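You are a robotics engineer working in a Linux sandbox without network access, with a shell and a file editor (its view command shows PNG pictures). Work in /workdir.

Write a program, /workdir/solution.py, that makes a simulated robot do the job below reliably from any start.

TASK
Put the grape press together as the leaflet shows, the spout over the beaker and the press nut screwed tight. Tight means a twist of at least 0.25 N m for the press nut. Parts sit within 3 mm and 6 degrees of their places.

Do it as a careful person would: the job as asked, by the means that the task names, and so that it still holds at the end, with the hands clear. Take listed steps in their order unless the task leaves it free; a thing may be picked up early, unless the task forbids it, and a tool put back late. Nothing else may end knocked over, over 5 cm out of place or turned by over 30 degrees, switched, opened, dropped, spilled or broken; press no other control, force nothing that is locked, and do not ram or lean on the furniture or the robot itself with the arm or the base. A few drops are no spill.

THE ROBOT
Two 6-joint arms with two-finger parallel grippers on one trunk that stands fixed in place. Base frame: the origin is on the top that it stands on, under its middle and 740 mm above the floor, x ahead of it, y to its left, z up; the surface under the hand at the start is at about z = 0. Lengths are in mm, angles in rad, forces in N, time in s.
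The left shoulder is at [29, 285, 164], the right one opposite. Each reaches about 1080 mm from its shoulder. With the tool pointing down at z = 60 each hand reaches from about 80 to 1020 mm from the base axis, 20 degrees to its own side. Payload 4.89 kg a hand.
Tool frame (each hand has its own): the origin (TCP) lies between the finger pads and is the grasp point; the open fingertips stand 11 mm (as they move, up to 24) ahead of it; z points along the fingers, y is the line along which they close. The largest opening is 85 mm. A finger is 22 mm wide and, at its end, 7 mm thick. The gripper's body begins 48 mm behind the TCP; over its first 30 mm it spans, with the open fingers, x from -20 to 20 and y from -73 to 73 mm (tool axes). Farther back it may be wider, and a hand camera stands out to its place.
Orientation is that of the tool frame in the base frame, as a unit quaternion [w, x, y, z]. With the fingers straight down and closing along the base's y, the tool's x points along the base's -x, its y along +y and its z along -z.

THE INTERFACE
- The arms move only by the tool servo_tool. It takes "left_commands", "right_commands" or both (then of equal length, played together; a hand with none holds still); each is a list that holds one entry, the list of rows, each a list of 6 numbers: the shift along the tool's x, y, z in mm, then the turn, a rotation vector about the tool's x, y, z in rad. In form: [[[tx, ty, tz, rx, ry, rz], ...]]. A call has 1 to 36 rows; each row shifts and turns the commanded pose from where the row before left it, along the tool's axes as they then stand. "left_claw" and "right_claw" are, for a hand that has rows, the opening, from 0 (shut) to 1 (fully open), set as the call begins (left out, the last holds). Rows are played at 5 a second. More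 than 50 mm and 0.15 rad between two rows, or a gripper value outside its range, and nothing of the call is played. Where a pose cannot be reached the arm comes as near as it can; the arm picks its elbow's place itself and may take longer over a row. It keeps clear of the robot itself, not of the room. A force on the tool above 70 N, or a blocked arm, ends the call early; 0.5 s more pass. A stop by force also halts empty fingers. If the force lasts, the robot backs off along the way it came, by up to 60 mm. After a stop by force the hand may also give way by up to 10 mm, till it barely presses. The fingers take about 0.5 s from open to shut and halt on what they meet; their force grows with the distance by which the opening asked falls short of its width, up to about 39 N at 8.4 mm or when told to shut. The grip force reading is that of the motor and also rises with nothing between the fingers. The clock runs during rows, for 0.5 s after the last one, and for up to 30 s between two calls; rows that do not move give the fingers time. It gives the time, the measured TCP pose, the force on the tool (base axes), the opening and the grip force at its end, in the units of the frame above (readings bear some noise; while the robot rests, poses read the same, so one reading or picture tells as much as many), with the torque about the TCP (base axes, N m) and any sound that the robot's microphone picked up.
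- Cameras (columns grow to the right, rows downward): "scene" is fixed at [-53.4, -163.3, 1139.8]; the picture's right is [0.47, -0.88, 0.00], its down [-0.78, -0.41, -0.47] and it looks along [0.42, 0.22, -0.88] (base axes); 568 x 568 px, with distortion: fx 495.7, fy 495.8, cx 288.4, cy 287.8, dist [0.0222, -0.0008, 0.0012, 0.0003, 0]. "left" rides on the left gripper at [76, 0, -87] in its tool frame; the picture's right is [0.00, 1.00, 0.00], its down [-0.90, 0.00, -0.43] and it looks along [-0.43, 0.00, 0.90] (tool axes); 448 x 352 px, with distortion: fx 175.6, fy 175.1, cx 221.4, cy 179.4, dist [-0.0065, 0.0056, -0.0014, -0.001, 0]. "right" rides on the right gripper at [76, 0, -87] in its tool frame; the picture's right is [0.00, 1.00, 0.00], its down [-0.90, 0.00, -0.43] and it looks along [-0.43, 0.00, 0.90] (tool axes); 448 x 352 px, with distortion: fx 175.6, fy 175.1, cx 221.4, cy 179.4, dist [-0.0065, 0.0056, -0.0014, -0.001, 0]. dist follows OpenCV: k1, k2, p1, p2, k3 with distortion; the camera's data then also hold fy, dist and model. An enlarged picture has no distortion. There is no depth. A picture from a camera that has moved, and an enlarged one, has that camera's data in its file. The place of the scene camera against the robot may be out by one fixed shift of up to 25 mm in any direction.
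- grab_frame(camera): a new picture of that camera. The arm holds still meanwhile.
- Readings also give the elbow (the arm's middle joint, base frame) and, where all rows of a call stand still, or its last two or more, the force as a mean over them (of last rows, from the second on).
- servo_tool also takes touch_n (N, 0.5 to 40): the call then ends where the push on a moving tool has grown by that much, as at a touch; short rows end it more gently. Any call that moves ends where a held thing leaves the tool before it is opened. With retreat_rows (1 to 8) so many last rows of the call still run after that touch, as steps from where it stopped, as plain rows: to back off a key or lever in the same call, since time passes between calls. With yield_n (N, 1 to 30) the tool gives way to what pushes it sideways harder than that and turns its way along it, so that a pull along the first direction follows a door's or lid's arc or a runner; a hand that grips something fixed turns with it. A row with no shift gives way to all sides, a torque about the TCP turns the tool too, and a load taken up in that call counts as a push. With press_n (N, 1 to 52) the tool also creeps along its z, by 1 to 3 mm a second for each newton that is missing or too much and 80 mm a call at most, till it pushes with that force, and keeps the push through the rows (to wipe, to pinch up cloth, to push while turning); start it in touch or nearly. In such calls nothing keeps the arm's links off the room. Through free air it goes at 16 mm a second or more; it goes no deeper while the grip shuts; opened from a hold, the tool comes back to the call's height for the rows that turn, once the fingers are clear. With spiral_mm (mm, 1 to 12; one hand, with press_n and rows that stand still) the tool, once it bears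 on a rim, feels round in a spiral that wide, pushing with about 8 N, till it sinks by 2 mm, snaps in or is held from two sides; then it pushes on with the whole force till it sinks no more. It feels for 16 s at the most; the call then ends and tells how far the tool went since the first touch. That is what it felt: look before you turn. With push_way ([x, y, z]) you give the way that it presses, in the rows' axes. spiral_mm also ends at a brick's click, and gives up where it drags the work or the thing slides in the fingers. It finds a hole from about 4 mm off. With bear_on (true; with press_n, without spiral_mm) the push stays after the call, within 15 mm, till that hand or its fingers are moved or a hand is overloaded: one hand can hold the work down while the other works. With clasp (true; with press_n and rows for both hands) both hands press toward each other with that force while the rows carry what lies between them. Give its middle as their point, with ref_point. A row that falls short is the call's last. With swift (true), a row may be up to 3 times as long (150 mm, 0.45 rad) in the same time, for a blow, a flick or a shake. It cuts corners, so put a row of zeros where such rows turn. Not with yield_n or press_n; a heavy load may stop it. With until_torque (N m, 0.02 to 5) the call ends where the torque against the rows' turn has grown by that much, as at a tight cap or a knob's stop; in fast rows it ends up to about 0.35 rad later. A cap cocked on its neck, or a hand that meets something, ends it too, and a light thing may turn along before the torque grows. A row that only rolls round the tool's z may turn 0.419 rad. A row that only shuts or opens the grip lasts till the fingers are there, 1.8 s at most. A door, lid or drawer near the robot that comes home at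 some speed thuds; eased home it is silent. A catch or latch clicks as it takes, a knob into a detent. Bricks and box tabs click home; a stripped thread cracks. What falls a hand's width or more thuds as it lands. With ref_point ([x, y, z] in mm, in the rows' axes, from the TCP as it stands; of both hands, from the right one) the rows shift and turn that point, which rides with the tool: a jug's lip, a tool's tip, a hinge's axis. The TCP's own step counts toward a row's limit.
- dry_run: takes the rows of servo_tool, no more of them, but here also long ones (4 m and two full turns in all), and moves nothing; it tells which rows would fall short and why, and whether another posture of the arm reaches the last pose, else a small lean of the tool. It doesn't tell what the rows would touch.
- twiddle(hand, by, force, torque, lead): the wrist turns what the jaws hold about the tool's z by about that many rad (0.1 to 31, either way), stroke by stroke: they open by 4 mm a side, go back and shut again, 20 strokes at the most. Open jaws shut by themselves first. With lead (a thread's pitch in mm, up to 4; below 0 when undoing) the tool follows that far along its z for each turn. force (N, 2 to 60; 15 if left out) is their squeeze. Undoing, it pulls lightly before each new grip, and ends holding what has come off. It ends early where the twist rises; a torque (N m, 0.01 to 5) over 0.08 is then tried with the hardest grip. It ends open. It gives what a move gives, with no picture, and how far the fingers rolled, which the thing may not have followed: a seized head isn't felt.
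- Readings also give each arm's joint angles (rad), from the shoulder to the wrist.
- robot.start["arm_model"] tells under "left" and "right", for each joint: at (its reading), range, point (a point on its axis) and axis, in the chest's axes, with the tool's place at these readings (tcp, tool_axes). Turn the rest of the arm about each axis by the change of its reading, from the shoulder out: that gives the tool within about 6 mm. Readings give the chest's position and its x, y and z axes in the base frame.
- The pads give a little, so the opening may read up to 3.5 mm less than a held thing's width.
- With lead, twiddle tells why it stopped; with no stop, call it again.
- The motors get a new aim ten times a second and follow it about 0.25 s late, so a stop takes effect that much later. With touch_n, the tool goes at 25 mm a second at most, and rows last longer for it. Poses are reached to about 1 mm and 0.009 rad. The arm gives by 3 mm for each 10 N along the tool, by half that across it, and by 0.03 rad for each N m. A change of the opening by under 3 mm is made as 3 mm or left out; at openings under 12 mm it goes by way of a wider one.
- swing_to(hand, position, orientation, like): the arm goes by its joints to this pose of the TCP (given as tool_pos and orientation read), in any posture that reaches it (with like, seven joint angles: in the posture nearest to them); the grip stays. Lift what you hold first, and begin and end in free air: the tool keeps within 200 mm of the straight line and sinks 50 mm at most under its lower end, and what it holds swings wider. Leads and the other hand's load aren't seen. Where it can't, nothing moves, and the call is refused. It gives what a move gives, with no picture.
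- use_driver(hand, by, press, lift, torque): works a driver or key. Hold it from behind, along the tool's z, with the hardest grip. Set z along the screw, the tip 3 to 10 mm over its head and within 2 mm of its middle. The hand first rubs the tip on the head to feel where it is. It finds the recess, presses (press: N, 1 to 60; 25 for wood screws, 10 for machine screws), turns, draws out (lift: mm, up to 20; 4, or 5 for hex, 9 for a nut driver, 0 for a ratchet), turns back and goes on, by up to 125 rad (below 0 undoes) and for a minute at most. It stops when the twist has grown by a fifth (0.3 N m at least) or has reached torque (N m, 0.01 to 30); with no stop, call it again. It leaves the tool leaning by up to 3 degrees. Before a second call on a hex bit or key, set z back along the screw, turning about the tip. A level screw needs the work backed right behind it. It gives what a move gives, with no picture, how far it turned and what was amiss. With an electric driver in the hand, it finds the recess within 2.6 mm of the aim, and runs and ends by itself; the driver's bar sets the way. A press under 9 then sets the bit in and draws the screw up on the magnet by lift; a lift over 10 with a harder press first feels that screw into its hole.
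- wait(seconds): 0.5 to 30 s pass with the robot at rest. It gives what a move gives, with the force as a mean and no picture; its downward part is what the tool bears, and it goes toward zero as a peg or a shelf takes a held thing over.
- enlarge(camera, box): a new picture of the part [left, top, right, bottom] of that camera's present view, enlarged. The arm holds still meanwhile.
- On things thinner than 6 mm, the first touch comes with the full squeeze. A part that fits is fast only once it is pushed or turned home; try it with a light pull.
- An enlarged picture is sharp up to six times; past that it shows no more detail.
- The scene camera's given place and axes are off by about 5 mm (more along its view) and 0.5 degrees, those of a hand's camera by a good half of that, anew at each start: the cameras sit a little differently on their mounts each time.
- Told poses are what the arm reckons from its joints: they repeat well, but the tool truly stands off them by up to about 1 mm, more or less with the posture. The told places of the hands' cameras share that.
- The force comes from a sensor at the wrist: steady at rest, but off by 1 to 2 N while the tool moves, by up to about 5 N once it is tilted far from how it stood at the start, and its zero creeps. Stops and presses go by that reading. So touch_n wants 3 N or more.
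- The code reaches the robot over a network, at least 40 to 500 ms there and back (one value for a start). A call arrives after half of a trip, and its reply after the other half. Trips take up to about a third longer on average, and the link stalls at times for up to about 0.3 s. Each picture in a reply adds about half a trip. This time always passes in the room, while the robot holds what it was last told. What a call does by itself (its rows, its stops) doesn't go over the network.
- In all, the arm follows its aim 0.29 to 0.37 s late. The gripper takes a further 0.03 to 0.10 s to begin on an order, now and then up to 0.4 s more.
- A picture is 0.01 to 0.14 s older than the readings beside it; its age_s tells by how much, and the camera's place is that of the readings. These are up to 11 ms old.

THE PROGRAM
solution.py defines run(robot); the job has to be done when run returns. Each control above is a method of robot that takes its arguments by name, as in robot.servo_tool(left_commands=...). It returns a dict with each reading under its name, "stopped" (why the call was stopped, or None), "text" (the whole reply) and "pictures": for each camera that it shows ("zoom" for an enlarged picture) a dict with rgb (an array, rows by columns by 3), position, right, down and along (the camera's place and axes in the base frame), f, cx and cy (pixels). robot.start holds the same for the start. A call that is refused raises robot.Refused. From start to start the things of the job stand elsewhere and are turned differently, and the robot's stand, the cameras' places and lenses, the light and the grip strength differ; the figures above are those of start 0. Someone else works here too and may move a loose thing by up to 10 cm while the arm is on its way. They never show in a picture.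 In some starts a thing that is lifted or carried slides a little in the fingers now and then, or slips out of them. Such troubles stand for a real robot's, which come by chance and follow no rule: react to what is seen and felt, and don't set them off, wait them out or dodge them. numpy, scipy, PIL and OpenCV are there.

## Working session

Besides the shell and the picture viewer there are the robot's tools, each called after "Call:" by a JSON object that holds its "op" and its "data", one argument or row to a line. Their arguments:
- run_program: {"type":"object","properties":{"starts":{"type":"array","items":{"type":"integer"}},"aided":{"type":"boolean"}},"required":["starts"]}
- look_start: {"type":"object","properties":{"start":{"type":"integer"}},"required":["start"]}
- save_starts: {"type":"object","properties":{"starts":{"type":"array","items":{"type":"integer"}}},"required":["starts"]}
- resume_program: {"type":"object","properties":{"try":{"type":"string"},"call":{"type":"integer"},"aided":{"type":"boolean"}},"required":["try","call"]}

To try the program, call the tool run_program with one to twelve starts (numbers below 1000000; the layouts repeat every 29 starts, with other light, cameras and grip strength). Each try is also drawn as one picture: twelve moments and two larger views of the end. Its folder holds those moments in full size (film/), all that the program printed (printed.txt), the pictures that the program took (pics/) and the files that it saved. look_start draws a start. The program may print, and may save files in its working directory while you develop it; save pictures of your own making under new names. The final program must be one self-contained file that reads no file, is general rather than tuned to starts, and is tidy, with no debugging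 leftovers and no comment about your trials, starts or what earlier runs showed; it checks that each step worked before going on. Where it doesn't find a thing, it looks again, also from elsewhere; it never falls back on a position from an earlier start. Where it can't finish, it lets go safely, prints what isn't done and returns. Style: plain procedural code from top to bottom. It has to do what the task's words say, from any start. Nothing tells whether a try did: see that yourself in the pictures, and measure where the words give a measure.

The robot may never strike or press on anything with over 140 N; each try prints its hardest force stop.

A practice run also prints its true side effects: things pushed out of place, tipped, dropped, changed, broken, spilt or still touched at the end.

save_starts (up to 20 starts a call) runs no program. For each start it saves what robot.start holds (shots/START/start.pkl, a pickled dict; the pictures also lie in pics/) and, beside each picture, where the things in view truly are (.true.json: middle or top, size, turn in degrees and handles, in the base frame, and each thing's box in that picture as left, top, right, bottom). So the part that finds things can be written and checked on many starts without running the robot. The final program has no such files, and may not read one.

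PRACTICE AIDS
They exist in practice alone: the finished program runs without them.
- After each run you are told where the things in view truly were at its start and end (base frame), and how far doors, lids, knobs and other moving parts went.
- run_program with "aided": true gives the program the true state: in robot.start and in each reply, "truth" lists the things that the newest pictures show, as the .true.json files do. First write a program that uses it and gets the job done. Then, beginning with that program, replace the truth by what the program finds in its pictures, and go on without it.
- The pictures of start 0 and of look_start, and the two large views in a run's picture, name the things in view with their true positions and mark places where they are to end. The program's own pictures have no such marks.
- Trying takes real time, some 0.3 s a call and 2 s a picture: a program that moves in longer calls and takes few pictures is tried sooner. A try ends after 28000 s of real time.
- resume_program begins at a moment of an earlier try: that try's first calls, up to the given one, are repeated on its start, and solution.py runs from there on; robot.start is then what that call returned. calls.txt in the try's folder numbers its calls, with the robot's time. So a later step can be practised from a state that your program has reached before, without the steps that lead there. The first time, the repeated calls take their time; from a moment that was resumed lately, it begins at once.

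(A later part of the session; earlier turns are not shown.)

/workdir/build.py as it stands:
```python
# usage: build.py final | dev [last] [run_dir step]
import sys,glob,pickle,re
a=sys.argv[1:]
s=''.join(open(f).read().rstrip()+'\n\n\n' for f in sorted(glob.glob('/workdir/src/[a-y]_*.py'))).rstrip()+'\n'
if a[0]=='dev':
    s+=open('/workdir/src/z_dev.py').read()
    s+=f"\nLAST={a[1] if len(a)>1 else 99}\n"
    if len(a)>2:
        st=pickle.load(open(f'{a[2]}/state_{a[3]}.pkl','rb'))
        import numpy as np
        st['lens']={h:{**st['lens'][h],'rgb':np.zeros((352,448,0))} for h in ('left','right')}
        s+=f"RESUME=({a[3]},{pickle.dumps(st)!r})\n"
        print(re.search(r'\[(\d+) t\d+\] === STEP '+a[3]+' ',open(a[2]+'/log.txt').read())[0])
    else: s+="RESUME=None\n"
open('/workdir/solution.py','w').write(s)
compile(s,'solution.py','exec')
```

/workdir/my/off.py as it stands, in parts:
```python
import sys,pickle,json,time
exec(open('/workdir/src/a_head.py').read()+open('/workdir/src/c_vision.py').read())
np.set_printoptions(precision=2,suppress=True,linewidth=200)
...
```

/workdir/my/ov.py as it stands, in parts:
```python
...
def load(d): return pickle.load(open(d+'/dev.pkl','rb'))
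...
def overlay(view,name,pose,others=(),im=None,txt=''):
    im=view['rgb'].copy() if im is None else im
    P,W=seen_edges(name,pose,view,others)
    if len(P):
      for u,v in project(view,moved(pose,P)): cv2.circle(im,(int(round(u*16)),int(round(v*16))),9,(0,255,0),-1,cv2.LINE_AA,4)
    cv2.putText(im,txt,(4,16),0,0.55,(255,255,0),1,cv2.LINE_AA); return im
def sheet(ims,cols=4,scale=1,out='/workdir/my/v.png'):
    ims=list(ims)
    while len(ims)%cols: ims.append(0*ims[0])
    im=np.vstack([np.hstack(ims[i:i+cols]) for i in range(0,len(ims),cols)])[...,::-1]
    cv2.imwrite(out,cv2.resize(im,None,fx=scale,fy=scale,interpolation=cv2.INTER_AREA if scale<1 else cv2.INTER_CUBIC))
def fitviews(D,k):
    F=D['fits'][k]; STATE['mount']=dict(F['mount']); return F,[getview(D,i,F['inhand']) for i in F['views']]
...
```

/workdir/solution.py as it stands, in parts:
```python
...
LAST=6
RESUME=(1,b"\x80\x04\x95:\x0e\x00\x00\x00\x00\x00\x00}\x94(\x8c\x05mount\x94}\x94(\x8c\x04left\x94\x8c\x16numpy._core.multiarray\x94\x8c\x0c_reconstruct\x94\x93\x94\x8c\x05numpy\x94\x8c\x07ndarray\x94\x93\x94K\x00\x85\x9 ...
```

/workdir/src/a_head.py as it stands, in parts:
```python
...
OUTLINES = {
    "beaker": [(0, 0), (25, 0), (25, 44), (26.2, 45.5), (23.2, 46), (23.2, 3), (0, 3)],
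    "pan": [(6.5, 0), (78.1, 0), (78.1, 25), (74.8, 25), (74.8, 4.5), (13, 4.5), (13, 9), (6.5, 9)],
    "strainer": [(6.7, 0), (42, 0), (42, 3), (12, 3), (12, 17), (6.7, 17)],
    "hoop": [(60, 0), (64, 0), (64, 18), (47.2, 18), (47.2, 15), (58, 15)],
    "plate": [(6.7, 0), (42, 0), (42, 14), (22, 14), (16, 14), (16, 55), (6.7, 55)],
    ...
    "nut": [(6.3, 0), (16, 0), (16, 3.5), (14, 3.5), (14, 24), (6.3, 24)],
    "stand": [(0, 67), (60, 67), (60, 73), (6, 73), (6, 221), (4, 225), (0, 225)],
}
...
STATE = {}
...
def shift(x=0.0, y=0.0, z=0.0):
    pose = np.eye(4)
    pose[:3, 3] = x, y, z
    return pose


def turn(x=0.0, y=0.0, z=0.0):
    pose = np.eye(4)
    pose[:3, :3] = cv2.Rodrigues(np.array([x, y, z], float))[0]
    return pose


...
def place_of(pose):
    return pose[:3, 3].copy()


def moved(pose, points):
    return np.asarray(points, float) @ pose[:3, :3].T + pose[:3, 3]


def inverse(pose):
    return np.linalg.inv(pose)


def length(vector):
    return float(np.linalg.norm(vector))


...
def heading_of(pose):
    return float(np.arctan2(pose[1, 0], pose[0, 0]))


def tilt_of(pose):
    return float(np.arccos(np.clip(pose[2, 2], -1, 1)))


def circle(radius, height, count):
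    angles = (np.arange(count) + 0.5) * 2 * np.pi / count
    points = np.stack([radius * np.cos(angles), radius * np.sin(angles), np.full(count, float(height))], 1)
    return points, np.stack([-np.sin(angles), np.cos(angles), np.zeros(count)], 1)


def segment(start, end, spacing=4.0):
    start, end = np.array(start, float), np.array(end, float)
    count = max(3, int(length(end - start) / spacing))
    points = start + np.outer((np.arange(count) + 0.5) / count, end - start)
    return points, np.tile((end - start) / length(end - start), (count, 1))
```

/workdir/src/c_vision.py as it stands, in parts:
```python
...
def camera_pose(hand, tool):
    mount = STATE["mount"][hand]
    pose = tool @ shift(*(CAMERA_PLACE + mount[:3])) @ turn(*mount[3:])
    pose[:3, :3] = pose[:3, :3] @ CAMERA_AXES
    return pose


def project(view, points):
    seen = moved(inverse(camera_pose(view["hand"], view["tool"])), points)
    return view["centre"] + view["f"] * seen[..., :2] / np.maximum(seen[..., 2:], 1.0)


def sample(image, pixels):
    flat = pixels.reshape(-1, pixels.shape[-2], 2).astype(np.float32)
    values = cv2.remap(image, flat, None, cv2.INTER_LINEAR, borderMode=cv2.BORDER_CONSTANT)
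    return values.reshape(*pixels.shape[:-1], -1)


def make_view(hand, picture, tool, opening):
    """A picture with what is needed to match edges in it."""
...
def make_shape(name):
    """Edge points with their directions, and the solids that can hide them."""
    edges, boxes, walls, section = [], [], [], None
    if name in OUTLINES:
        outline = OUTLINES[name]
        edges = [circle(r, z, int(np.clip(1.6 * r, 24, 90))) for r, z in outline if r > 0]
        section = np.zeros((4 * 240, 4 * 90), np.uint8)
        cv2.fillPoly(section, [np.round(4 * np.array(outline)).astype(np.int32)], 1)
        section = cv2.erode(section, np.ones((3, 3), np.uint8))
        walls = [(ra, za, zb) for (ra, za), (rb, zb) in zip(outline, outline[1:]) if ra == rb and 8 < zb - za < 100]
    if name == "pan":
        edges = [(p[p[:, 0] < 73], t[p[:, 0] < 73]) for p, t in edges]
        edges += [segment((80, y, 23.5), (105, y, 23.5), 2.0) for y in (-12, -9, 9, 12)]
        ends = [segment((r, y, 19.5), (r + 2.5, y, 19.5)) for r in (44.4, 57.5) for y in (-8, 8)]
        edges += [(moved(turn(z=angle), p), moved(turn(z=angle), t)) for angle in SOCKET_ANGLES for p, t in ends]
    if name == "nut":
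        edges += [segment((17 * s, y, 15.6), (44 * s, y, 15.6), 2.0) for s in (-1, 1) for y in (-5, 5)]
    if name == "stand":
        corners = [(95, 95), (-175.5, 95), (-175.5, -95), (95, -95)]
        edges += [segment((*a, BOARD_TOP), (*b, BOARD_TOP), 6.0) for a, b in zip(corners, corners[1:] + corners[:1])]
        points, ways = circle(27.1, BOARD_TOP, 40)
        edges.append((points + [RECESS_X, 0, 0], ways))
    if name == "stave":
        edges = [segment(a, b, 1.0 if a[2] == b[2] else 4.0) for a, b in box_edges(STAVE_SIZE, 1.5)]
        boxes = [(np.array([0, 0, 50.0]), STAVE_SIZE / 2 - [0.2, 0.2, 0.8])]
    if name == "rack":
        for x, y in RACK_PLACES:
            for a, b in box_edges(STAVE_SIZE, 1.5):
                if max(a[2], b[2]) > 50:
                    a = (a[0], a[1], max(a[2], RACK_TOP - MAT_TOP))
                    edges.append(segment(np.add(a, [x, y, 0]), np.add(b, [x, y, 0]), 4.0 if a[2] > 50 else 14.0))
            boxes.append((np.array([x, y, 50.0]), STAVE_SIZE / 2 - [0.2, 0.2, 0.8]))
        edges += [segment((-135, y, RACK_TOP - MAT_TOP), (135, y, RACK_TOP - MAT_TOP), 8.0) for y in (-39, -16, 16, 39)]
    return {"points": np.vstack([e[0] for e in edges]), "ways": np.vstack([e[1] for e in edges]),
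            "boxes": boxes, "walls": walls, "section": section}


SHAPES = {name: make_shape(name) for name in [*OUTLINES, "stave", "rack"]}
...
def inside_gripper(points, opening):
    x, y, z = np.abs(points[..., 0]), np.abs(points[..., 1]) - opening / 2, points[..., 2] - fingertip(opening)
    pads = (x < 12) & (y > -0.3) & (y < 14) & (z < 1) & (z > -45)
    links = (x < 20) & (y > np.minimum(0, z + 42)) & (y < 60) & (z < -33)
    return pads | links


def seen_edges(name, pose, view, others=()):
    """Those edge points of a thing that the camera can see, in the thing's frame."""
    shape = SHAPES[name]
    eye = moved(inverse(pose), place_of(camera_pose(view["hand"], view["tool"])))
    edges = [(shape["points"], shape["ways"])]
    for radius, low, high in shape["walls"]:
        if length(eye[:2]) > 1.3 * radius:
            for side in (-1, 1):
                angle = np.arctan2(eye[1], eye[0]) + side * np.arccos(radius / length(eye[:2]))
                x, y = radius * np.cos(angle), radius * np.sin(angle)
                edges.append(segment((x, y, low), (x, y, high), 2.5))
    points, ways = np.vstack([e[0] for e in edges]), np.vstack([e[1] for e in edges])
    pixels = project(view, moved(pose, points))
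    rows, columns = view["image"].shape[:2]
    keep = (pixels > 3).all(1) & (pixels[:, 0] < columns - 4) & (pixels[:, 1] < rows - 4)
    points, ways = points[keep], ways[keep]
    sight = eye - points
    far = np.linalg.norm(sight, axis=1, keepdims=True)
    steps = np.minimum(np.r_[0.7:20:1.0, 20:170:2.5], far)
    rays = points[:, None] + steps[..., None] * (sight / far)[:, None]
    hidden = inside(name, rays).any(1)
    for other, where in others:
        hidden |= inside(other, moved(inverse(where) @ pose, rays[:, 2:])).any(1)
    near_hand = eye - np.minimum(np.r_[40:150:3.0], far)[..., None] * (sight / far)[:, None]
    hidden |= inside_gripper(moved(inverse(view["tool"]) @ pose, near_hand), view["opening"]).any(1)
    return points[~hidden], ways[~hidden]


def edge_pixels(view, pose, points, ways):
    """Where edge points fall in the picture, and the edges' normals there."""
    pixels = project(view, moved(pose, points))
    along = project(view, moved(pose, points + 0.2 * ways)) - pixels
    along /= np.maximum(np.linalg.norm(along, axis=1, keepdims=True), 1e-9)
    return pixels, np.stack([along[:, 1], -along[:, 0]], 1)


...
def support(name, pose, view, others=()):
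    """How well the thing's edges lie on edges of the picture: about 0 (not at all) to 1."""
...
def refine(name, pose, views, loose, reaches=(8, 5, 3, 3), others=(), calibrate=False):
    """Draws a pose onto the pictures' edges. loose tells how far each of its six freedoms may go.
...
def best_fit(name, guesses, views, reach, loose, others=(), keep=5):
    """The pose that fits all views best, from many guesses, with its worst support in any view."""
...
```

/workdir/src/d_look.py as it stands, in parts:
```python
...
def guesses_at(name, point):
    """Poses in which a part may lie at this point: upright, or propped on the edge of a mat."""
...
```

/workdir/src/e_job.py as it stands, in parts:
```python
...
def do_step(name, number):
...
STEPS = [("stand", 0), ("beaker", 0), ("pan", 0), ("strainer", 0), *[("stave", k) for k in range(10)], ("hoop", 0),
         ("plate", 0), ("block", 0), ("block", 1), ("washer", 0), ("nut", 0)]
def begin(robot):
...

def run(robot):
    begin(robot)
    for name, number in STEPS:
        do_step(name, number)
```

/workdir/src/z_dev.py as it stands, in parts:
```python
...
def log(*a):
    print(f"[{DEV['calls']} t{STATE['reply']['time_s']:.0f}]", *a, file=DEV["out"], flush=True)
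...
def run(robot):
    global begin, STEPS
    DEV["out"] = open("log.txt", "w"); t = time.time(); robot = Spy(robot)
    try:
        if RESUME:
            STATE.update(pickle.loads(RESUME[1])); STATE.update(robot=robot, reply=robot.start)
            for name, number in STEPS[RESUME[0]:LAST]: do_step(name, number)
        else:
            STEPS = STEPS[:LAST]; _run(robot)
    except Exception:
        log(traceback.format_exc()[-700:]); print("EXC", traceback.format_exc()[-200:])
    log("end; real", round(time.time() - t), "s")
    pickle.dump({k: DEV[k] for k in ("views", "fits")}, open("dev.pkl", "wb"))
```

View /workdir/my/v.png

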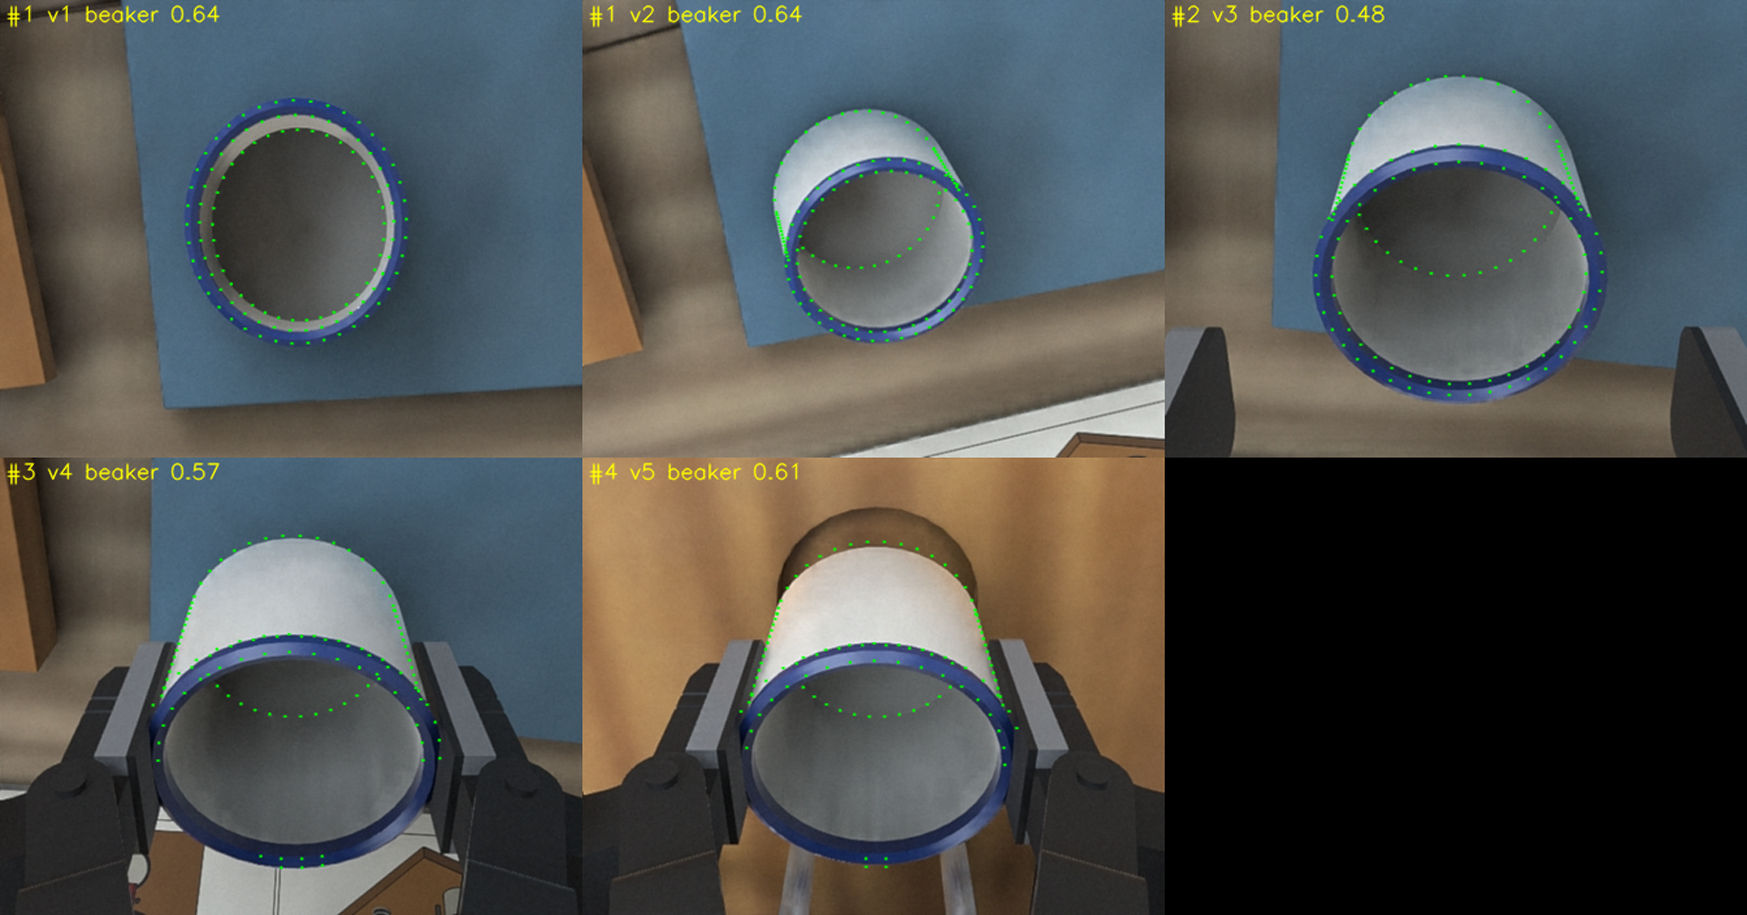

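```bash
cd /workdir && cat > my/marks.py <<'E'
__name__='x'; exec(open('/workdir/my/ov.py').read())
def strength(v,pose,P,W):
    px,n=edge_pixels(v,pose,P,W)
    a=sample(v['image'],(px+.7*n)[None])[0]; b=sample(v['image'],(px-.7*n)[None])[0]
    return np.sqrt(np.linalg.norm(a-b,axis=1))
def scan(name,data,marks=None,span=1.6):
    out=[]
    for r,z in marks or OUTLINES[name]:
        if r==0: continue
        vis=[]
        for v,pose in data:
            P,W=seen_edges(name,pose,v); k=(np.abs(np.hypot(P[:,0],P[:,1])-r)<.02)&(np.abs(P[:,2]-z)<.02)
            if k.sum()>3: vis.append((v,pose,P[k],W[k]))
        if not vis: out.append(f'({r},{z}) hid'); continue
        g=np.arange(-span,span+.01,.1); M=np.zeros((len(g),len(g)))
        for i,dr in enumerate(g):
            for j,dz in enumerate(g):
                M[i,j]=np.concatenate([strength(v,pose,P*[1+dr/r,1+dr/r,1]+[0,0,dz],W) for v,pose,P,W in vis]).mean()
        i,j=np.unravel_index(M.argmax(),M.shape)
        out.append(f'({r},{z})->({r+g[i]:.1f},{z+g[j]:.1f}) s{M.max():.1f}/{M[len(g)//2,len(g)//2]:.1f} n{sum(len(a[2]) for a in vis)}')
    print(name,' | '.join(out))
def V(c):
    T=np.eye(4);T[:3,:3]=c['R'];T[:3,3]=c['p']
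    v=make_view(c['hand'],c,T,c.get('width',85)); v['rgb']=c['rgb']; return v
L=pickle.load(open('/workdir/runs/008_start0/log.pkl','rb'))
STATE['mount']={'left':np.array([3.8,-0.4,-6.3,-2.5e-3,3e-3,3.5e-3]),'right':np.array([-0.55,-1.15,0.35,-1.6e-3,-2e-3,-3e-3])}
E
cat > my/t18.py <<'E'
exec(open('my/marks.py').read())
FIX=[5,5,.01,1e-4,1e-4,.1]
for n,idx,p,loose in (('beaker',(32,33,34),shift(454.6,239.8,14),FIX),('pan',(24,25,26,27),shift(403.4,485,14)@turn(z=np.radians(88)),FIX),('washer',(39,40,41),shift(229.4,322.7,22),FIX),
   ('plate',(69,70,71,72),shift(359.1,-274.2,14),FIX),('nut',(35,36,37,38),None,FIX),('hoop',(42,43,44),None,[3,3,3,.1,.1,.1]),('block',(73,74,75),None,[3,3,3,.1,.1,.1])):
    vs=[V(L[i]) for i in idx]
    if p is None:
        p,s=best_fit(n,guesses_at(n,{'nut':(333,243),'hoop':(210,463),'block':(261,-375)}[n]),vs,22,(10,10,5,.15,.15,.15),keep=8)
        if n=='nut': p=shift(*p[:2,3],14)@turn(z=heading_of(p))
    p=refine(n,p,vs,loose); print(place_of(p),np.degrees(heading_of(p)),[round(support(n,p,v),2) for v in vs])
    scan(n,[(v,p) for v in vs])
E
python3 my/t18.py
```

```text
[454.51 239.7   14.  ] -7.850062325946699 [0.46, 0.5, 0.57]
beaker (25,0)->(25.6,1.6) s5.3/3.9 n37 | (25,44)->(26.3,43.2) s7.8/3.3 n10 | (26.2,45.5)->(26.7,46.2) s4.0/3.0 n123 | (23.2,46)->(23.2,46.2) s4.5/4.4 n111 | (23.2,3)->(23.6,3.8) s3.1/2.3 n63
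[403.32 484.82  14.  ] 87.57635446971373 [0.86, 0.73, 0.77, 0.73]
pan (6.5,0)->(6.7,1.5) s5.8/5.4 n55 | (78.1,0)->(77.0,-0.6) s4.7/3.0 n65 | (78.1,25)->(78.1,24.4) s5.4/5.3 n320 | (74.8,25)->(74.7,24.7) s6.1/5.9 n336 | (74.8,4.5)->(75.1,2.9) s2.7/2.6 n266 | (13,4.5)->(12.2,6.1) s5.5/4.1 n36 | (13,9)->(13.0,8.5) s4.7/4.6 n96 | (6.5,9)->(6.5,8.7) s7.2/7.2 n96
[229.38 322.62  22.  ] -1.134074354696197 [0.96, 0.81, 0.76]
washer (6.7,0)->(6.8,0.5) s5.5/5.2 n49 | (20,0)->(19.2,1.6) s6.0/3.6 n30 | (20,5)->(20.1,4.8) s7.6/7.5 n96 | (6.7,5)->(6.7,4.9) s8.9/8.9 n72
[ 359.67 -274.37   14.  ] -3.2488841935794794 [0.7, 0.85, 0.84, 0.78]
plate (6.7,0)->(8.3,1.6) s4.6/3.1 n24 | (42,0)->(41.9,1.6) s4.5/3.7 n84 | (42,14)->(42.0,13.8) s6.6/6.6 n252 | (22,14)->(21.9,13.7) s7.1/7.0 n108 | (16,14)->(14.4,15.6) s1.9/1.3 n37 | (16,55)->(16.0,54.8) s4.7/4.6 n100 | (6.7,55)->(6.7,54.9) s5.2/5.2 n96
[337.9  249.29  14.  ] 67.96924662092833 [0.92, 0.77, 0.77, 0.83]
nut (6.3,0)->(6.6,-1.6) s4.9/4.8 n13 | (16,0)->(16.0,-0.4) s3.9/3.8 n47 | (16,3.5)->(16.1,3.6) s3.9/3.9 n63 | (14,3.5)->(15.6,2.6) s3.4/2.1 n43 | (14,24)->(14.1,23.7) s5.3/5.2 n96 | (6.3,24)->(6.3,23.7) s7.2/7.1 n96
[212.16 461.95  12.89] 6.214218050714379 [0.84, 0.84, 0.83]
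hoop (60,0)->(61.4,0.5) s3.2/1.7 n49 | (64,0)->(64.0,0.5) s3.3/3.2 n98 | (64,18)->(64.0,17.9) s3.9/3.8 n270 | (47.2,18)->(47.3,17.9) s4.1/4.1 n225 | (47.2,15)->(48.0,16.6) s3.8/3.1 n146 | (58,15) hid
[ 261.3  -369.08   12.49] -7.7888759756689465 [0.76, 0.56, 0.74]
block (6.7,0) hid | (25,1)->(24.9,1.5) s2.8/2.3 n57 | (25,20.5)->(24.9,20.4) s4.1/3.9 n109 | (23.5,22)->(24.8,20.4) s3.9/3.2 n111 | (6.7,22)->(6.7,21.9) s5.8/5.8 n72
```

```bash
cd /workdir && python3 - <<'E'
s=open('src/a_head.py').read()
a=s.index('    "beaker": [(0, 0)'); b=s.index('    "stand": [(0, 67)')
s=s[:a]+'''    "beaker": [(0, 0.5), (25, 0.5), (25, 43), (23.6, 43), (23.6, 3.8), (0, 3.8)],
    "pan": [(6.5, 0), (77.2, 0), (78.1, 24.5), (74.7, 24.7), (75, 4), (13, 4.5), (13, 8.6), (6.5, 8.7)],
    "strainer": [(6.7, 0), (42, 0), (42, 3), (12, 3), (12, 17), (6.7, 17)],
    "hoop": [(61.4, 0.5), (64, 0.5), (64, 18), (47.3, 18), (47.6, 16), (58, 15)],
    "plate": [(6.7, 0), (42, 1.5), (42, 13.8), (22, 13.8), (16, 14), (16, 54.8), (6.7, 54.9)],
    "block": [(6.7, 0), (24.9, 1.5), (24.9, 20.4), (23.5, 22), (6.7, 22)],
    "washer": [(6.7, 0), (20, 1), (20, 4.9), (6.7, 4.9)],
    "nut": [(6.3, 0), (16, 0), (16, 3.5), (14, 3.5), (14, 23.7), (6.3, 23.7)],
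'''+s[b:]
open('src/a_head.py','w').write(s)
s=open('src/c_vision.py').read()
s=s.replace("edges, boxes, walls, section = [], [], [], None","edges, boxes, walls, tubes, section = [], [], [], [], None")
s=s.replace('''        edges += [segment((17 * s, y, 15.6), (44 * s, y, 15.6), 2.0) for s in (-1, 1) for y in (-5, 5)]
''','''        tubes = [(*segment((17 * way, 0, 15.6), (44 * way, 0, 15.6), 2.0), 5.0) for way in (-1, 1)]
    if name == "beaker":
        edges = [edges[0], edges[-1]]
        tubes = [(*circle(24.6, 45.3, 60), 1.6)]
''')
s=s.replace('''"boxes": boxes, "walls": walls, "section": section}''','''"boxes": boxes, "walls": walls, "tubes": tubes, "section": section}''')
s=s.replace('''    points, ways = np.vstack([e[0] for e in edges]), np.vstack([e[1] for e in edges])
    pixels = project(view, moved(pose, points))
''','''    for points, ways, radius in shape["tubes"]:
        aside = np.cross(eye - points, ways)
        edges += [(points + side * aside / np.linalg.norm(aside, axis=1, keepdims=True), ways) for side in (-radius, radius)]
    points, ways = np.vstack([e[0] for e in edges]), np.vstack([e[1] for e in edges])
    pixels = project(view, moved(pose, points))
''')
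s=s.replace("links = (x < 20) & (y > np.minimum(0, z + 42)) & (y < 60) & (z < -33)","links = (x < 20) & (y > np.minimum(3, z + 52)) & (y < 60) & (z < -33)")
open('src/c_vision.py','w').write(s)
E
cat > my/t19.py <<'E'
exec(open('my/marks.py').read())
data=[(V(L[i]),shift(454.5,239.7,14)) for i in (32,33,34)]
res=[]
for R in np.arange(23.8,25.3,.2):
  for z in np.arange(44,46.3,.3):
    for a in np.arange(1.2,2.4,.2):
        SHAPES['beaker']['tubes']=[(*circle(R,z,40),a)]; t=[]
        for v,p in data:
            eye=moved(inverse(p),place_of(camera_pose(v['hand'],v['tool']))); P,W=circle(R,z,40); s=np.cross(eye-P,W); s/=np.linalg.norm(s,axis=1,keepdims=True)
            t+=[strength(v,p,P+k*a*s,W).mean() for k in(-1,1)]
        res.append((np.mean(t),R,z,a))
print(np.array(sorted(res)[-4:]))
for r in np.arange(24.2,26.1,.2):
    t=[]
    for v,p in data[1:]:
        eye=moved(inverse(p),place_of(camera_pose(v['hand'],v['tool'])))
        for side in(-1,1):
            an=np.arctan2(eye[1],eye[0])+side*np.arccos(r/length(eye[:2]))
            t.append([strength(v,p,*segment((r*np.cos(an),r*np.sin(an),z0),(r*np.cos(an),r*np.sin(an),z0+12),1)).mean() for z0 in (2,14,26)])
    print(round(r,1),np.mean(t,0),end=' ')
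E
python3 my/t19.py
```

```text
[[ 4.19 24.8  44.3   1.8 ]
 [ 4.24 24.8  44.9   2.  ]
 [ 4.24 24.8  44.6   2.  ]
 [ 4.31 24.8  44.6   1.8 ]]
24.2 [1.25 1.84 2.52] 24.4 [1.31 1.71 2.68] 24.6 [1.39 1.6  2.94] 24.8 [1.43 1.56 3.18] 25.0 [1.4  1.56 3.43] 25.2 [1.43 1.6  3.73] 25.4 [1.66 1.72 3.91] 25.6 [3.5  3.26 3.9 ] 25.8 [5.71 5.72 5.09] 26.0 [7.12 7.32 6.77] 
```

```bash
cd /workdir && sed -i 's/"beaker": \[(0, 0.5), (25, 0.5), (25, 43), (23.6, 43)/"beaker": [(0, 0), (26, 2), (26, 42.5), (23.6, 42.5)/' src/a_head.py && sed -i 's/circle(24.6, 45.3, 60), 1.6/circle(24.8, 44.7, 60), 1.7/' src/c_vision.py && cat > my/t19.py <<'E'
exec(open('my/marks.py').read())
vs=[V(L[i]) for i in (32,33,34)]
p=refine('beaker',shift(454.5,239.7,14),vs,[3,3,3,.1,.1,.1]); print(place_of(p),np.degrees(tilt_of(p)),[support('beaker',p,v) for v in vs])
scan('beaker',[(v,shift(454.5,239.7,14)) for v in vs])
D=load('runs/013_start0'); ims=[]
for k in (1,2,3,4):
    F,vs=fitviews(D,k); p,s=best_fit('beaker',[F['pose']],vs,0,(3,.5,3,.03,.1,.03) if k>2 else (5,5,5,.1,.1,.1)); print(place_of(p),np.degrees(tilt_of(p)),s); ims.append(overlay(vs[-1],'beaker',p))
sheet(ims,4,.8)
E
python3 my/t19.py
```

```text
[454.28 239.79  14.68] 0.16434976017055614 [0.8030833569169723, 0.6369291910471371, 0.5856456576891043]
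beaker (26,2)->(26.0,3.0) s6.0/4.3 n38 | (26,42.5) hid | (23.6,42.5) hid | (23.6,3.8)->(23.5,4.0) s3.1/3.1 n65
[455.1  239.16  12.56] 0.34038986227272383 0.7885200494436838
[454.7  239.69  13.65] 0.11894098810005423 0.7446090722451081
[ 0.45  0.06 38.74] 179.17687042948938 0.663432842611738
[-1.76 -0.12 40.38] 178.85629480465727 0.7279070951817713
```

View /workdir/my/v.png

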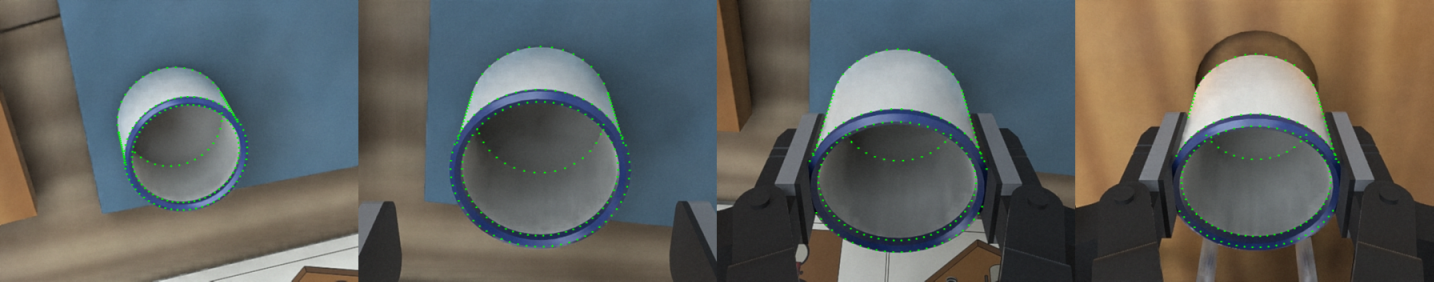

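```bash
cd /workdir && sed -i 's/"beaker": \[(0, 0), (26, 2), /"beaker": [(0, 0), (26, 3), /' src/a_head.py && python3 build.py dev 6 runs/012_start0 1
```

```text
[48 t66] === STEP 1 
```

Call:
{"op": "resume_program", "data": {
  "try": "runs/012_start0",
  "call": 48
}}

```text
start 0: the program ran to its end; ended at 208 s after 99 calls; force stops 0; side effects: none; picture: runs/014_start0/film.png
truly, at the start (base frame, mm): press stand middle [350.0, 70.0, 112.0], turned -90.0 degrees; juice pan middle [403.0, 500.0, 27.0], turned 178.0 degrees; top hoop middle [210.0, 463.0, 22.0], turned -22.0 degrees; enamel beaker middle [454.0, 240.0, 38.0], turned -94.0 degrees; thrust washer middle [229.0, 323.0, 25.0], turned -94.0 degrees; stave middle [453.0, -102.0, 64.0], turned -90.0 degrees; stave middle [453.0, -158.0, 64.0], turned -90.0 degrees; stave middle [454.0, -214.0, 64.0], turned -90.0 degrees; stave middle [454.0, -270.0, 64.0], turned -90.0 degrees; stave middle [454.0, -326.0, 64.0], turned -90.0 degrees; stave middle [508.0, -101.0, 64.0], turned -90.0 degrees; stave middle [508.0, -157.0, 64.0], turned -90.0 degrees; stave middle [509.0, -213.0, 64.0], turned -90.0 degrees; stave middle [509.0, -269.0, 64.0], turned -90.0 degrees; stave middle [509.0, -325.0, 64.0], turned -90.0 degrees; strainer disc middle [358.0, -129.0, 23.0], turned -90.0 degrees
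truly, at the end (base frame, mm): press stand middle [350.0, 70.0, 112.0], turned -90.0 degrees; juice pan middle [375.0, 69.0, 87.0], turned -90.0 degrees; top hoop middle [210.0, 463.0, 22.0], turned -22.0 degrees; enamel beaker middle [264.0, 71.0, 39.0], turned -98.0 degrees; thrust washer middle [229.0, 323.0, 25.0], turned -94.0 degrees; stave middle [453.0, -102.0, 64.0], turned -90.0 degrees; stave middle [453.0, -158.0, 64.0], turned -90.0 degrees; stave middle [454.0, -214.0, 64.0], turned -90.0 degrees; stave middle [454.0, -270.0, 64.0], turned -90.0 degrees; stave middle [454.0, -326.0, 64.0], turned -90.0 degrees; stave middle [508.0, -101.0, 64.0], turned -90.0 degrees; stave middle [508.0, -157.0, 64.0], turned -90.0 degrees; stave middle [509.0, -213.0, 64.0], turned -90.0 degrees; stave middle [509.0, -269.0, 64.0], turned -90.0 degrees; stave middle [509.0, -325.0, 64.0], turned -90.0 degrees; strainer disc middle [358.0, -128.0, 23.0], turned -101.0 degrees
EXC  not get there ({stopped or 'out of reach'})")
RuntimeError: the right hand did not get there (stopped in row 4 (right hand): the held thing left the tool; the commanded pose is now the measured one)
```

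```bash
cd /workdir && cat > my/lg.sh <<'E'
#!/bin/bash
# usage: lg.sh [run] : compact log
d=${1:-$(ls -d /workdir/runs/* | tail -1)}
grep -v '^  \|^$' $d/log.txt | sed "s/opNone //; s/'touch_n': /t/; s/stopped in row \([0-9]*\) ([a-z]* hand): the force on the tool changed.*now li/TOUCH\1/; s/  */ /g; s/-0\. /0 /g; s/\[ /[/g; s/ \]/]/g; s/play //"
E
chmod +x my/lg.sh; my/lg.sh
```

```text
[0 t67] === STEP 1 beaker 0
[6 t75] fit#0 beaker v[1] s0.94 [454.6 239. 15.6] tilt0.4 d[0.5 0.9 1.6] rv[-0.3 -0.2 -0.9]
[9 t78] fit#1 beaker v[1, 2] s0.80 [454.4 239.3 13.] tilt0.0 d[-0.2 0.3 -2.5] rv[0.3 0.2 -6.4]
[10 t78] plan left beaker dry1 at[454.4 239.3 53.8] z[0. 0. -1.] roll-0.0 strain0.0 put z[0 0 -1.] roll-0.5
[13 t83] fit#2 beaker v[3] s0.75 [454.5 239.6 13.2] tilt0.2 d[0 0.3 0.2] rv[-0.1 0.2 0.]
[18 t91] left n10 {t5.0} -> [455.6 239.8 53.] F[0.3 0.3 0.3] M[-0.04, 0.05, 0.0] w68.5 g0.2 
[19 t93] left n1 op0.0 {} -> [455.6 239.8 53.] F[0.1 0.3 0.6] M[-0.01, 0.02, 0.0] w52.0 g38.5 
[21 t94] fit#3 beaker inhand v[4] s0.74 [0.9 -0.1 39.9] tilt179.8 d[0.2 0.1 -0.1] rv[0.1 -0.3 0.]
[25 t102] fit#4 beaker inhand v[5] s0.73 [0.9 -0.2 39.9] tilt179.9 d[-0.1 -0.1 0] rv[-0.1 0.1 0.]
[30 t110] left n10 {t4.0} -> [265.2 69.8 54.3] F[0.3 -0.1 0.] M[0.02, 0.03, 0.01] w51.5 g37.1 stopped in row 10 (left hand): the force on the tool changed by as much as was asked; the commanded pose now l 
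[31 t111] left n1 op62.0 {} -> [265.2 69.8 54.2] F[-0.1 0. -0.4] M[0.01, -0.01, 0.0] w62.4 g0.1 
[39 t119] fit#5 beaker v[6, 7] s0.70 [264.5 69.5 14.4] tilt0.7 d[-0.1 0.1 -0.6] rv[0.3 -0.6 0.]
[39 t119] === STEP 2 pan 0
[44 t126] fit#6 pan v[9] s0.93 [403.3 484.6 13.7] tilt0.3 d[3. -9.7 -0.3] rv[0 -0.4 87.5]
[47 t130] fit#7 pan v[9, 10] s0.75 [403.5 484.3 13.4] tilt0.1 d[-0.3 -0.2 -0.3] rv[0.2 0.3 0.2]
[48 t130] plan left pan dry1 at[424.2 410.7 50.5] z[0. 0 -1.] roll0.1 strain0.0 put z[0 0 -1.] roll-2.3
[51 t134] fit#8 pan v[11] s0.79 [403.6 484.4 14.2] tilt0.3 d[0.1 -0.1 0.9] rv[-0.2 0.1 -0.5]
[53 t138] left n6 {t5.0} -> [423.3 410.8 51.9] F[0.6 0.4 0.5] M[-0.09, 0.11, 0.01] w13.6 g0.0 
[54 t139] left n1 op0.0 {} -> [423.4 410.8 51.9] F[0.8 0.7 0.3] M[-0.06, -0.06, 0.0] w5.1 g36.6 
[56 t141] fit#9 pan inhand v[12] s0.75 [-0.2 75.1 40.6] tilt178.2 d[-1.2 -0.4 -3.2] rv[-0.3 1.8 0.1]
[60 t149] fit#10 pan inhand v[13] s0.72 [0.2 74.9 40.8] tilt177.7 d[-0.4 0.3 -0.3] rv[-0.1 0.5 0.2]
[65 t157] left n8 {t5.0} -> [463.1 92.3 252.6] F[-0.1 0.5 -4.9] M[0.02, -0.32, 0.01] w5.1 g37.6 
[66 t163] left n14 {t10.0} -> [462.4 92.3 115.2] F[0. 0.4 -4.2] M[0.07, -0.32, 0.0] w5.1 g37.4 
[67 t165] left n6 {t4.0} -> [463. 92.3 111.8] F[0.6 -0.2 -3.2] M[0.11, -0.23, 0.01] w5.1 g37.2 TOUCH6 
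[68 t167] left n1 op12.3 {} -> [463. 92.3 111.8] F[0.7 0.7 -0.5] M[-0.1, 0.11, 0.01] w12.0 g0.0 
[76 t175] fit#11 pan v[14, 15] s0.74 [389.9 68.6 73.8] tilt0.7 d[0.2 0.7 0.9] rv[0.3 0.6 0.5]
[76 t175] === STEP 3 strainer 0
[83 t187] fit#12 strainer v[17] s0.95 [358.9 -129.3 13.5] tilt0.0 d[0.1 0.6 -0.5] rv[0 0. -0.]
[86 t190] fit#13 strainer v[17, 18] s0.84 [358.9 -129.2 14.4] tilt0.1 d[0 0.1 0.9] rv[0.1 0 -2.2]
[87 t190] plan right strainer dry1 at[350. -123.6 43.9] z[0.5 -0.3 -0.8] roll1.4 strain0.0 put z[0.5 0.5 -0.8] roll-0.0
[90 t196] fit#14 strainer v[19] s0.88 [359.6 -129.6 13.9] tilt0.1 d[0.7 -0.4 -0.5] rv[0. 0.1 0.]
[95 t204] right n5 {t5.0} -> [350.1 -122.7 43.4] F[0.7 1. -0.9] M[-0.17, 0.01, -0.16] w38.4 g0.2 
[96 t205] right n1 op0.0 {} -> [350.9 -123.6 43.6] F[1.4 1.5 -0.7] M[-0.27, -0.01, -0.17] w24.0 g38.5 
[98 t207] fit#15 strainer inhand v[20] s0.91 [11.1 0. 29.4] tilt140.0 d[0.3 0.5 0.1] rv[0.1 -0.3 0.]
[99 t208] right n4 {} -> [349.8 -123.5 161.8] F[0.7 0.9 -1.9] M[-0.22, -0.08, -0.18] w0.0 g31.1 stopped in row 4 (right hand): the held thing left the tool; the commanded pose is now the measured one 
[99 t208] in fit_part
RuntimeError: the right hand did not get there (stopped in row 4 (right hand): the held thing left the tool; the commanded pose is now the measured one)
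[99 t208] end; real 166 s
```

```bash
cd /workdir && python3 my/ov.py runs/014_start0 3 1.0 10 11 13 15; python3 build.py dev 6 runs/014_start0 3; sed -n '124,126p' runs/014_start0/calls.txt; wc -l runs/014_start0/calls.txt
```

```text
[76 t175] === STEP 3 
124 175.1 s enlarge
125 179.9 s servo_tool
126 181.2 s servo_tool
147 runs/014_start0/calls.txt
```

View /workdir/my/v.png

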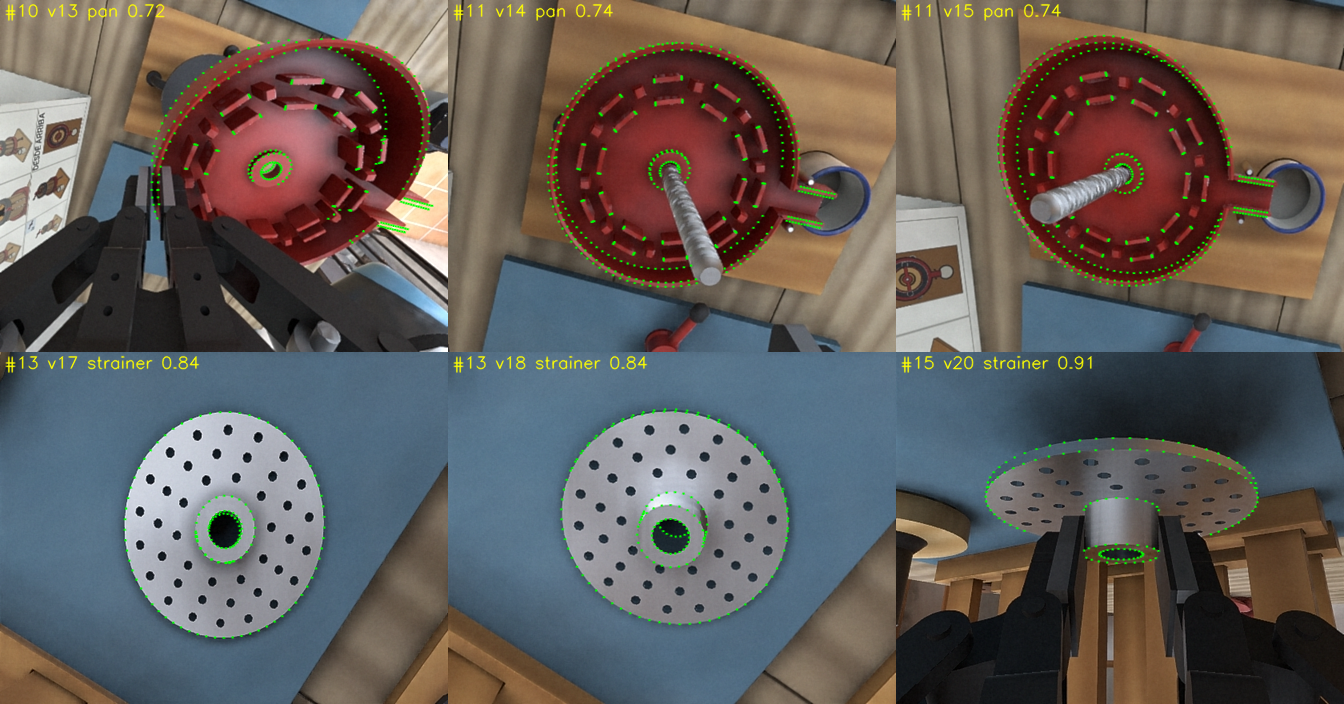

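```bash
cd /workdir && python3 - <<'E'
s=open('src/e_job.py').read()
s=s.replace('''def run(robot):
    begin(robot)
    for name, number in STEPS:
        do_step(name, number)
''','''def try_step(name, number):
    for attempt in range(3):
        try:
            return do_step(name, number)
        except RuntimeError as trouble:
            print(f"{name}: {trouble}")
            if "left the tool" not in str(trouble):
                raise
    raise RuntimeError("too many tries")


def run(robot):
    begin(robot)
    for name, number in STEPS:
        try_step(name, number)
''')
open('src/e_job.py','w').write(s)
s=open('src/z_dev.py').read()
s=s.replace("STEPS[RESUME[0]:LAST]: do_step(name, number)","STEPS[RESUME[0]:LAST]: try_step(name, number)")
open('src/z_dev.py','w').write(s)
E
python3 build.py dev 7 runs/014_start0 3
```

```text
[76 t175] === STEP 3 
```

Call:
{"op": "resume_program", "data": {
  "try": "runs/014_start0",
  "call": 124
}}

```text
start 0: the program ran to its end; ended at 272 s after 63 calls; force stops 0; side effects: grape stave9 is still touched; picture: runs/015_start0/film.png
truly, at the start (base frame, mm): press stand middle [350.0, 70.0, 112.0], turned -90.0 degrees; juice pan middle [403.0, 500.0, 27.0], turned 178.0 degrees; top hoop middle [210.0, 463.0, 22.0], turned -22.0 degrees; enamel beaker middle [454.0, 240.0, 38.0], turned -94.0 degrees; thrust washer middle [229.0, 323.0, 25.0], turned -94.0 degrees; stave middle [453.0, -102.0, 64.0], turned -90.0 degrees; stave middle [453.0, -158.0, 64.0], turned -90.0 degrees; stave middle [454.0, -214.0, 64.0], turned -90.0 degrees; stave middle [454.0, -270.0, 64.0], turned -90.0 degrees; stave middle [454.0, -326.0, 64.0], turned -90.0 degrees; stave middle [508.0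, -101.0, 64.0], turned -90.0 degrees; stave middle [508.0, -157.0, 64.0], turned -90.0 degrees; stave middle [509.0, -213.0, 64.0], turned -90.0 degrees; stave middle [509.0, -269.0, 64.0], turned -90.0 degrees; stave middle [509.0, -325.0, 64.0], turned -90.0 degrees; strainer disc middle [358.0, -129.0, 23.0], turned -90.0 degrees
truly, at the end (base frame, mm): press stand middle [350.0, 70.0, 112.0], turned -90.0 degrees; juice pan middle [375.0, 70.0, 87.0], turned -90.0 degrees; top hoop middle [210.0, 463.0, 22.0], turned -22.0 degrees; enamel beaker middle [264.0, 70.0, 39.0], turned -102.0 degrees; thrust washer middle [229.0, 323.0, 25.0], turned -94.0 degrees; stave middle [453.0, -102.0, 64.0], turned -90.0 degrees; stave middle [453.0, -158.0, 64.0], turned -90.0 degrees; stave middle [508.0, -101.0, 64.0], turned -90.0 degrees; stave middle [508.0, -157.0, 64.0], turned -90.0 degrees; stave middle [509.0, -269.0, 64.0], turned -90.0 degrees; stave middle [337.0, 69.0, 142.0], turned 92.0 degrees; strainer disc middle [389.0, 70.0, 92.0], turned -23.0 degrees; pressing plate middle [359.0, -274.0, 42.0], turned -90.0 degrees; spacer block middle [261.0, -375.0, 21.0], turned 37.0 degrees; spacer block middle [519.0, -389.0, 11.0], turned -35.0 degrees; press nut middle [338.0, 250.0, 26.0], turned 68.0 degrees
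stave: the stave does not sit
EXC t
    held = lower(hand, name, seat, in_hand(hand, name, held), entry)
  File "solution.py", line 981, in lower
    raise RuntimeError(f"the {name} does not sit")
RuntimeError: the stave does not sit
```

```bash
cd /workdir && my/lg.sh
```

```text
[0 t174] === STEP 3 strainer 0
[7 t186] fit#0 strainer v[1] s0.95 [358.5 -129.8 13.7] tilt0.2 d[1.4 1. -0.3] rv[-0.1 0.1 0]
[10 t190] fit#1 strainer v[1, 2] s0.72 [358.4 -129.2 15.9] tilt0.7 d[-0.1 0.6 2.2] rv[0.7 0.1 1.6]
[11 t190] plan right strainer dry1 at[349.3 -124.5 45.5] z[0.6 -0.3 -0.8] roll1.3 strain0.0 put z[0.5 0.5 -0.8] roll-0.0
[14 t195] fit#2 strainer v[3] s0.88 [359.4 -129.5 14.] tilt0.1 d[1. -0.3 -1.9] rv[-0.6 -0.2 0]
[19 t203] right n5 {t5.0} -> [350.9 -124. 44.5] F[0.8 1. -1.] M[-0.17, 0.01, -0.16] w38.4 g0.1 
[20 t204] right n1 op0.0 {} -> [350.8 -124.2 44.5] F[0.3 0.6 -0.8] M[-0.25, 0.01, -0.14] w23.2 g39.2 
[22 t206] fit#3 strainer inhand v[4] s0.91 [10.9 0. 30.5] tilt140.1 d[1.3 -0.1 0.1] rv[0.1 -0.2 0.]
[26 t212] fit#4 strainer inhand v[5] s0.84 [11. 0. 30.4] tilt140.0 d[-0.1 0. 0.] rv[0. 0. 0.]
[31 t220] right n8 {t5.0} -> [382.7 62.7 245.6] F[-0.1 0.7 -0.5] M[-0.05, 0.06, 0.01] w23.2 g38.8 
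[32 t226] right n13 {t10.0} -> [382.7 62.5 118.] F[2.3 1.5 0.2] M[0.06, -0.06, -0.02] w23.2 g39.3 
[33 t228] right n7 {t4.0} -> [382.7 62.7 113.4] F[0.1 0.1 1.2] M[-0.04, 0.01, 0.01] w23.2 g39.2 stopped in row 6 (right hand): the force on the tool changed by as much as was asked; the commanded pose now l 
[34 t229] right n1 op32.0 {} -> [381.7 62. 113.5] F[0.1 0.8 0.8] M[-0.07, 0.09, 0.01] w32.3 g0.0 
[42 t237] fit#5 strainer v[6, 7] s0.83 [390.1 70. 82.5] tilt0.4 d[-0.4 0.7 0.5] rv[0. -0.3 0]
[42 t237] === STEP 4 stave 0
[43 t237] plan right stave dry1 at[508.8 -325.8 126.8] z[0 0. -1.] roll1.5 strain0.0 put z[0. 0. -1.] roll-0.8
[46 t244] fit#6 stave v[8] s0.75 [508.8 -328.7 13.9] tilt0.7 d[-2.9 -0.1 0.2] rv[0.5 0.3 -0.4]
[51 t252] right n6 {t5.0} -> [509.6 -327.7 127.] F[0.5 0. 0.2] M[0.01, 0.09, -0.01] w20.0 g0.0 
[52 t253] right n1 op0.0 {} -> [510.3 -327.1 127.] F[-0.3 -0.4 0.] M[0.08, 0.03, 0.0] w8.8 g39.4 
[54 t255] fit#7 stave inhand v[9] s0.81 [3.3 -0.4 109.7] tilt178.5 d[4.6 -0.5 3.4] rv[-0.3 -1.7 -1.8]
[58 t265] fit#8 stave inhand v[10] s0.85 [3.5 -0.4 110.9] tilt178.8 d[0.2 0 -1.2] rv[0 0.4 0.3]
[63 t272] right n17 {t4.0} -> [337.7 69.6 206.3] F[0.3 0. -0.8] M[0.0, 0.04, -0.02] w8.8 g39.1 stopped in row 5 (right hand): the force on the tool changed by as much as was asked; the commanded pose now l 
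[63 t272] try_step(name, number)
RuntimeError: the stave does not sit
[63 t272] end; real 119 s
```

```bash
cd /workdir && python3 my/ov.py runs/015_start0 3 1.3 6 7 8
```

```text
(no output)
```

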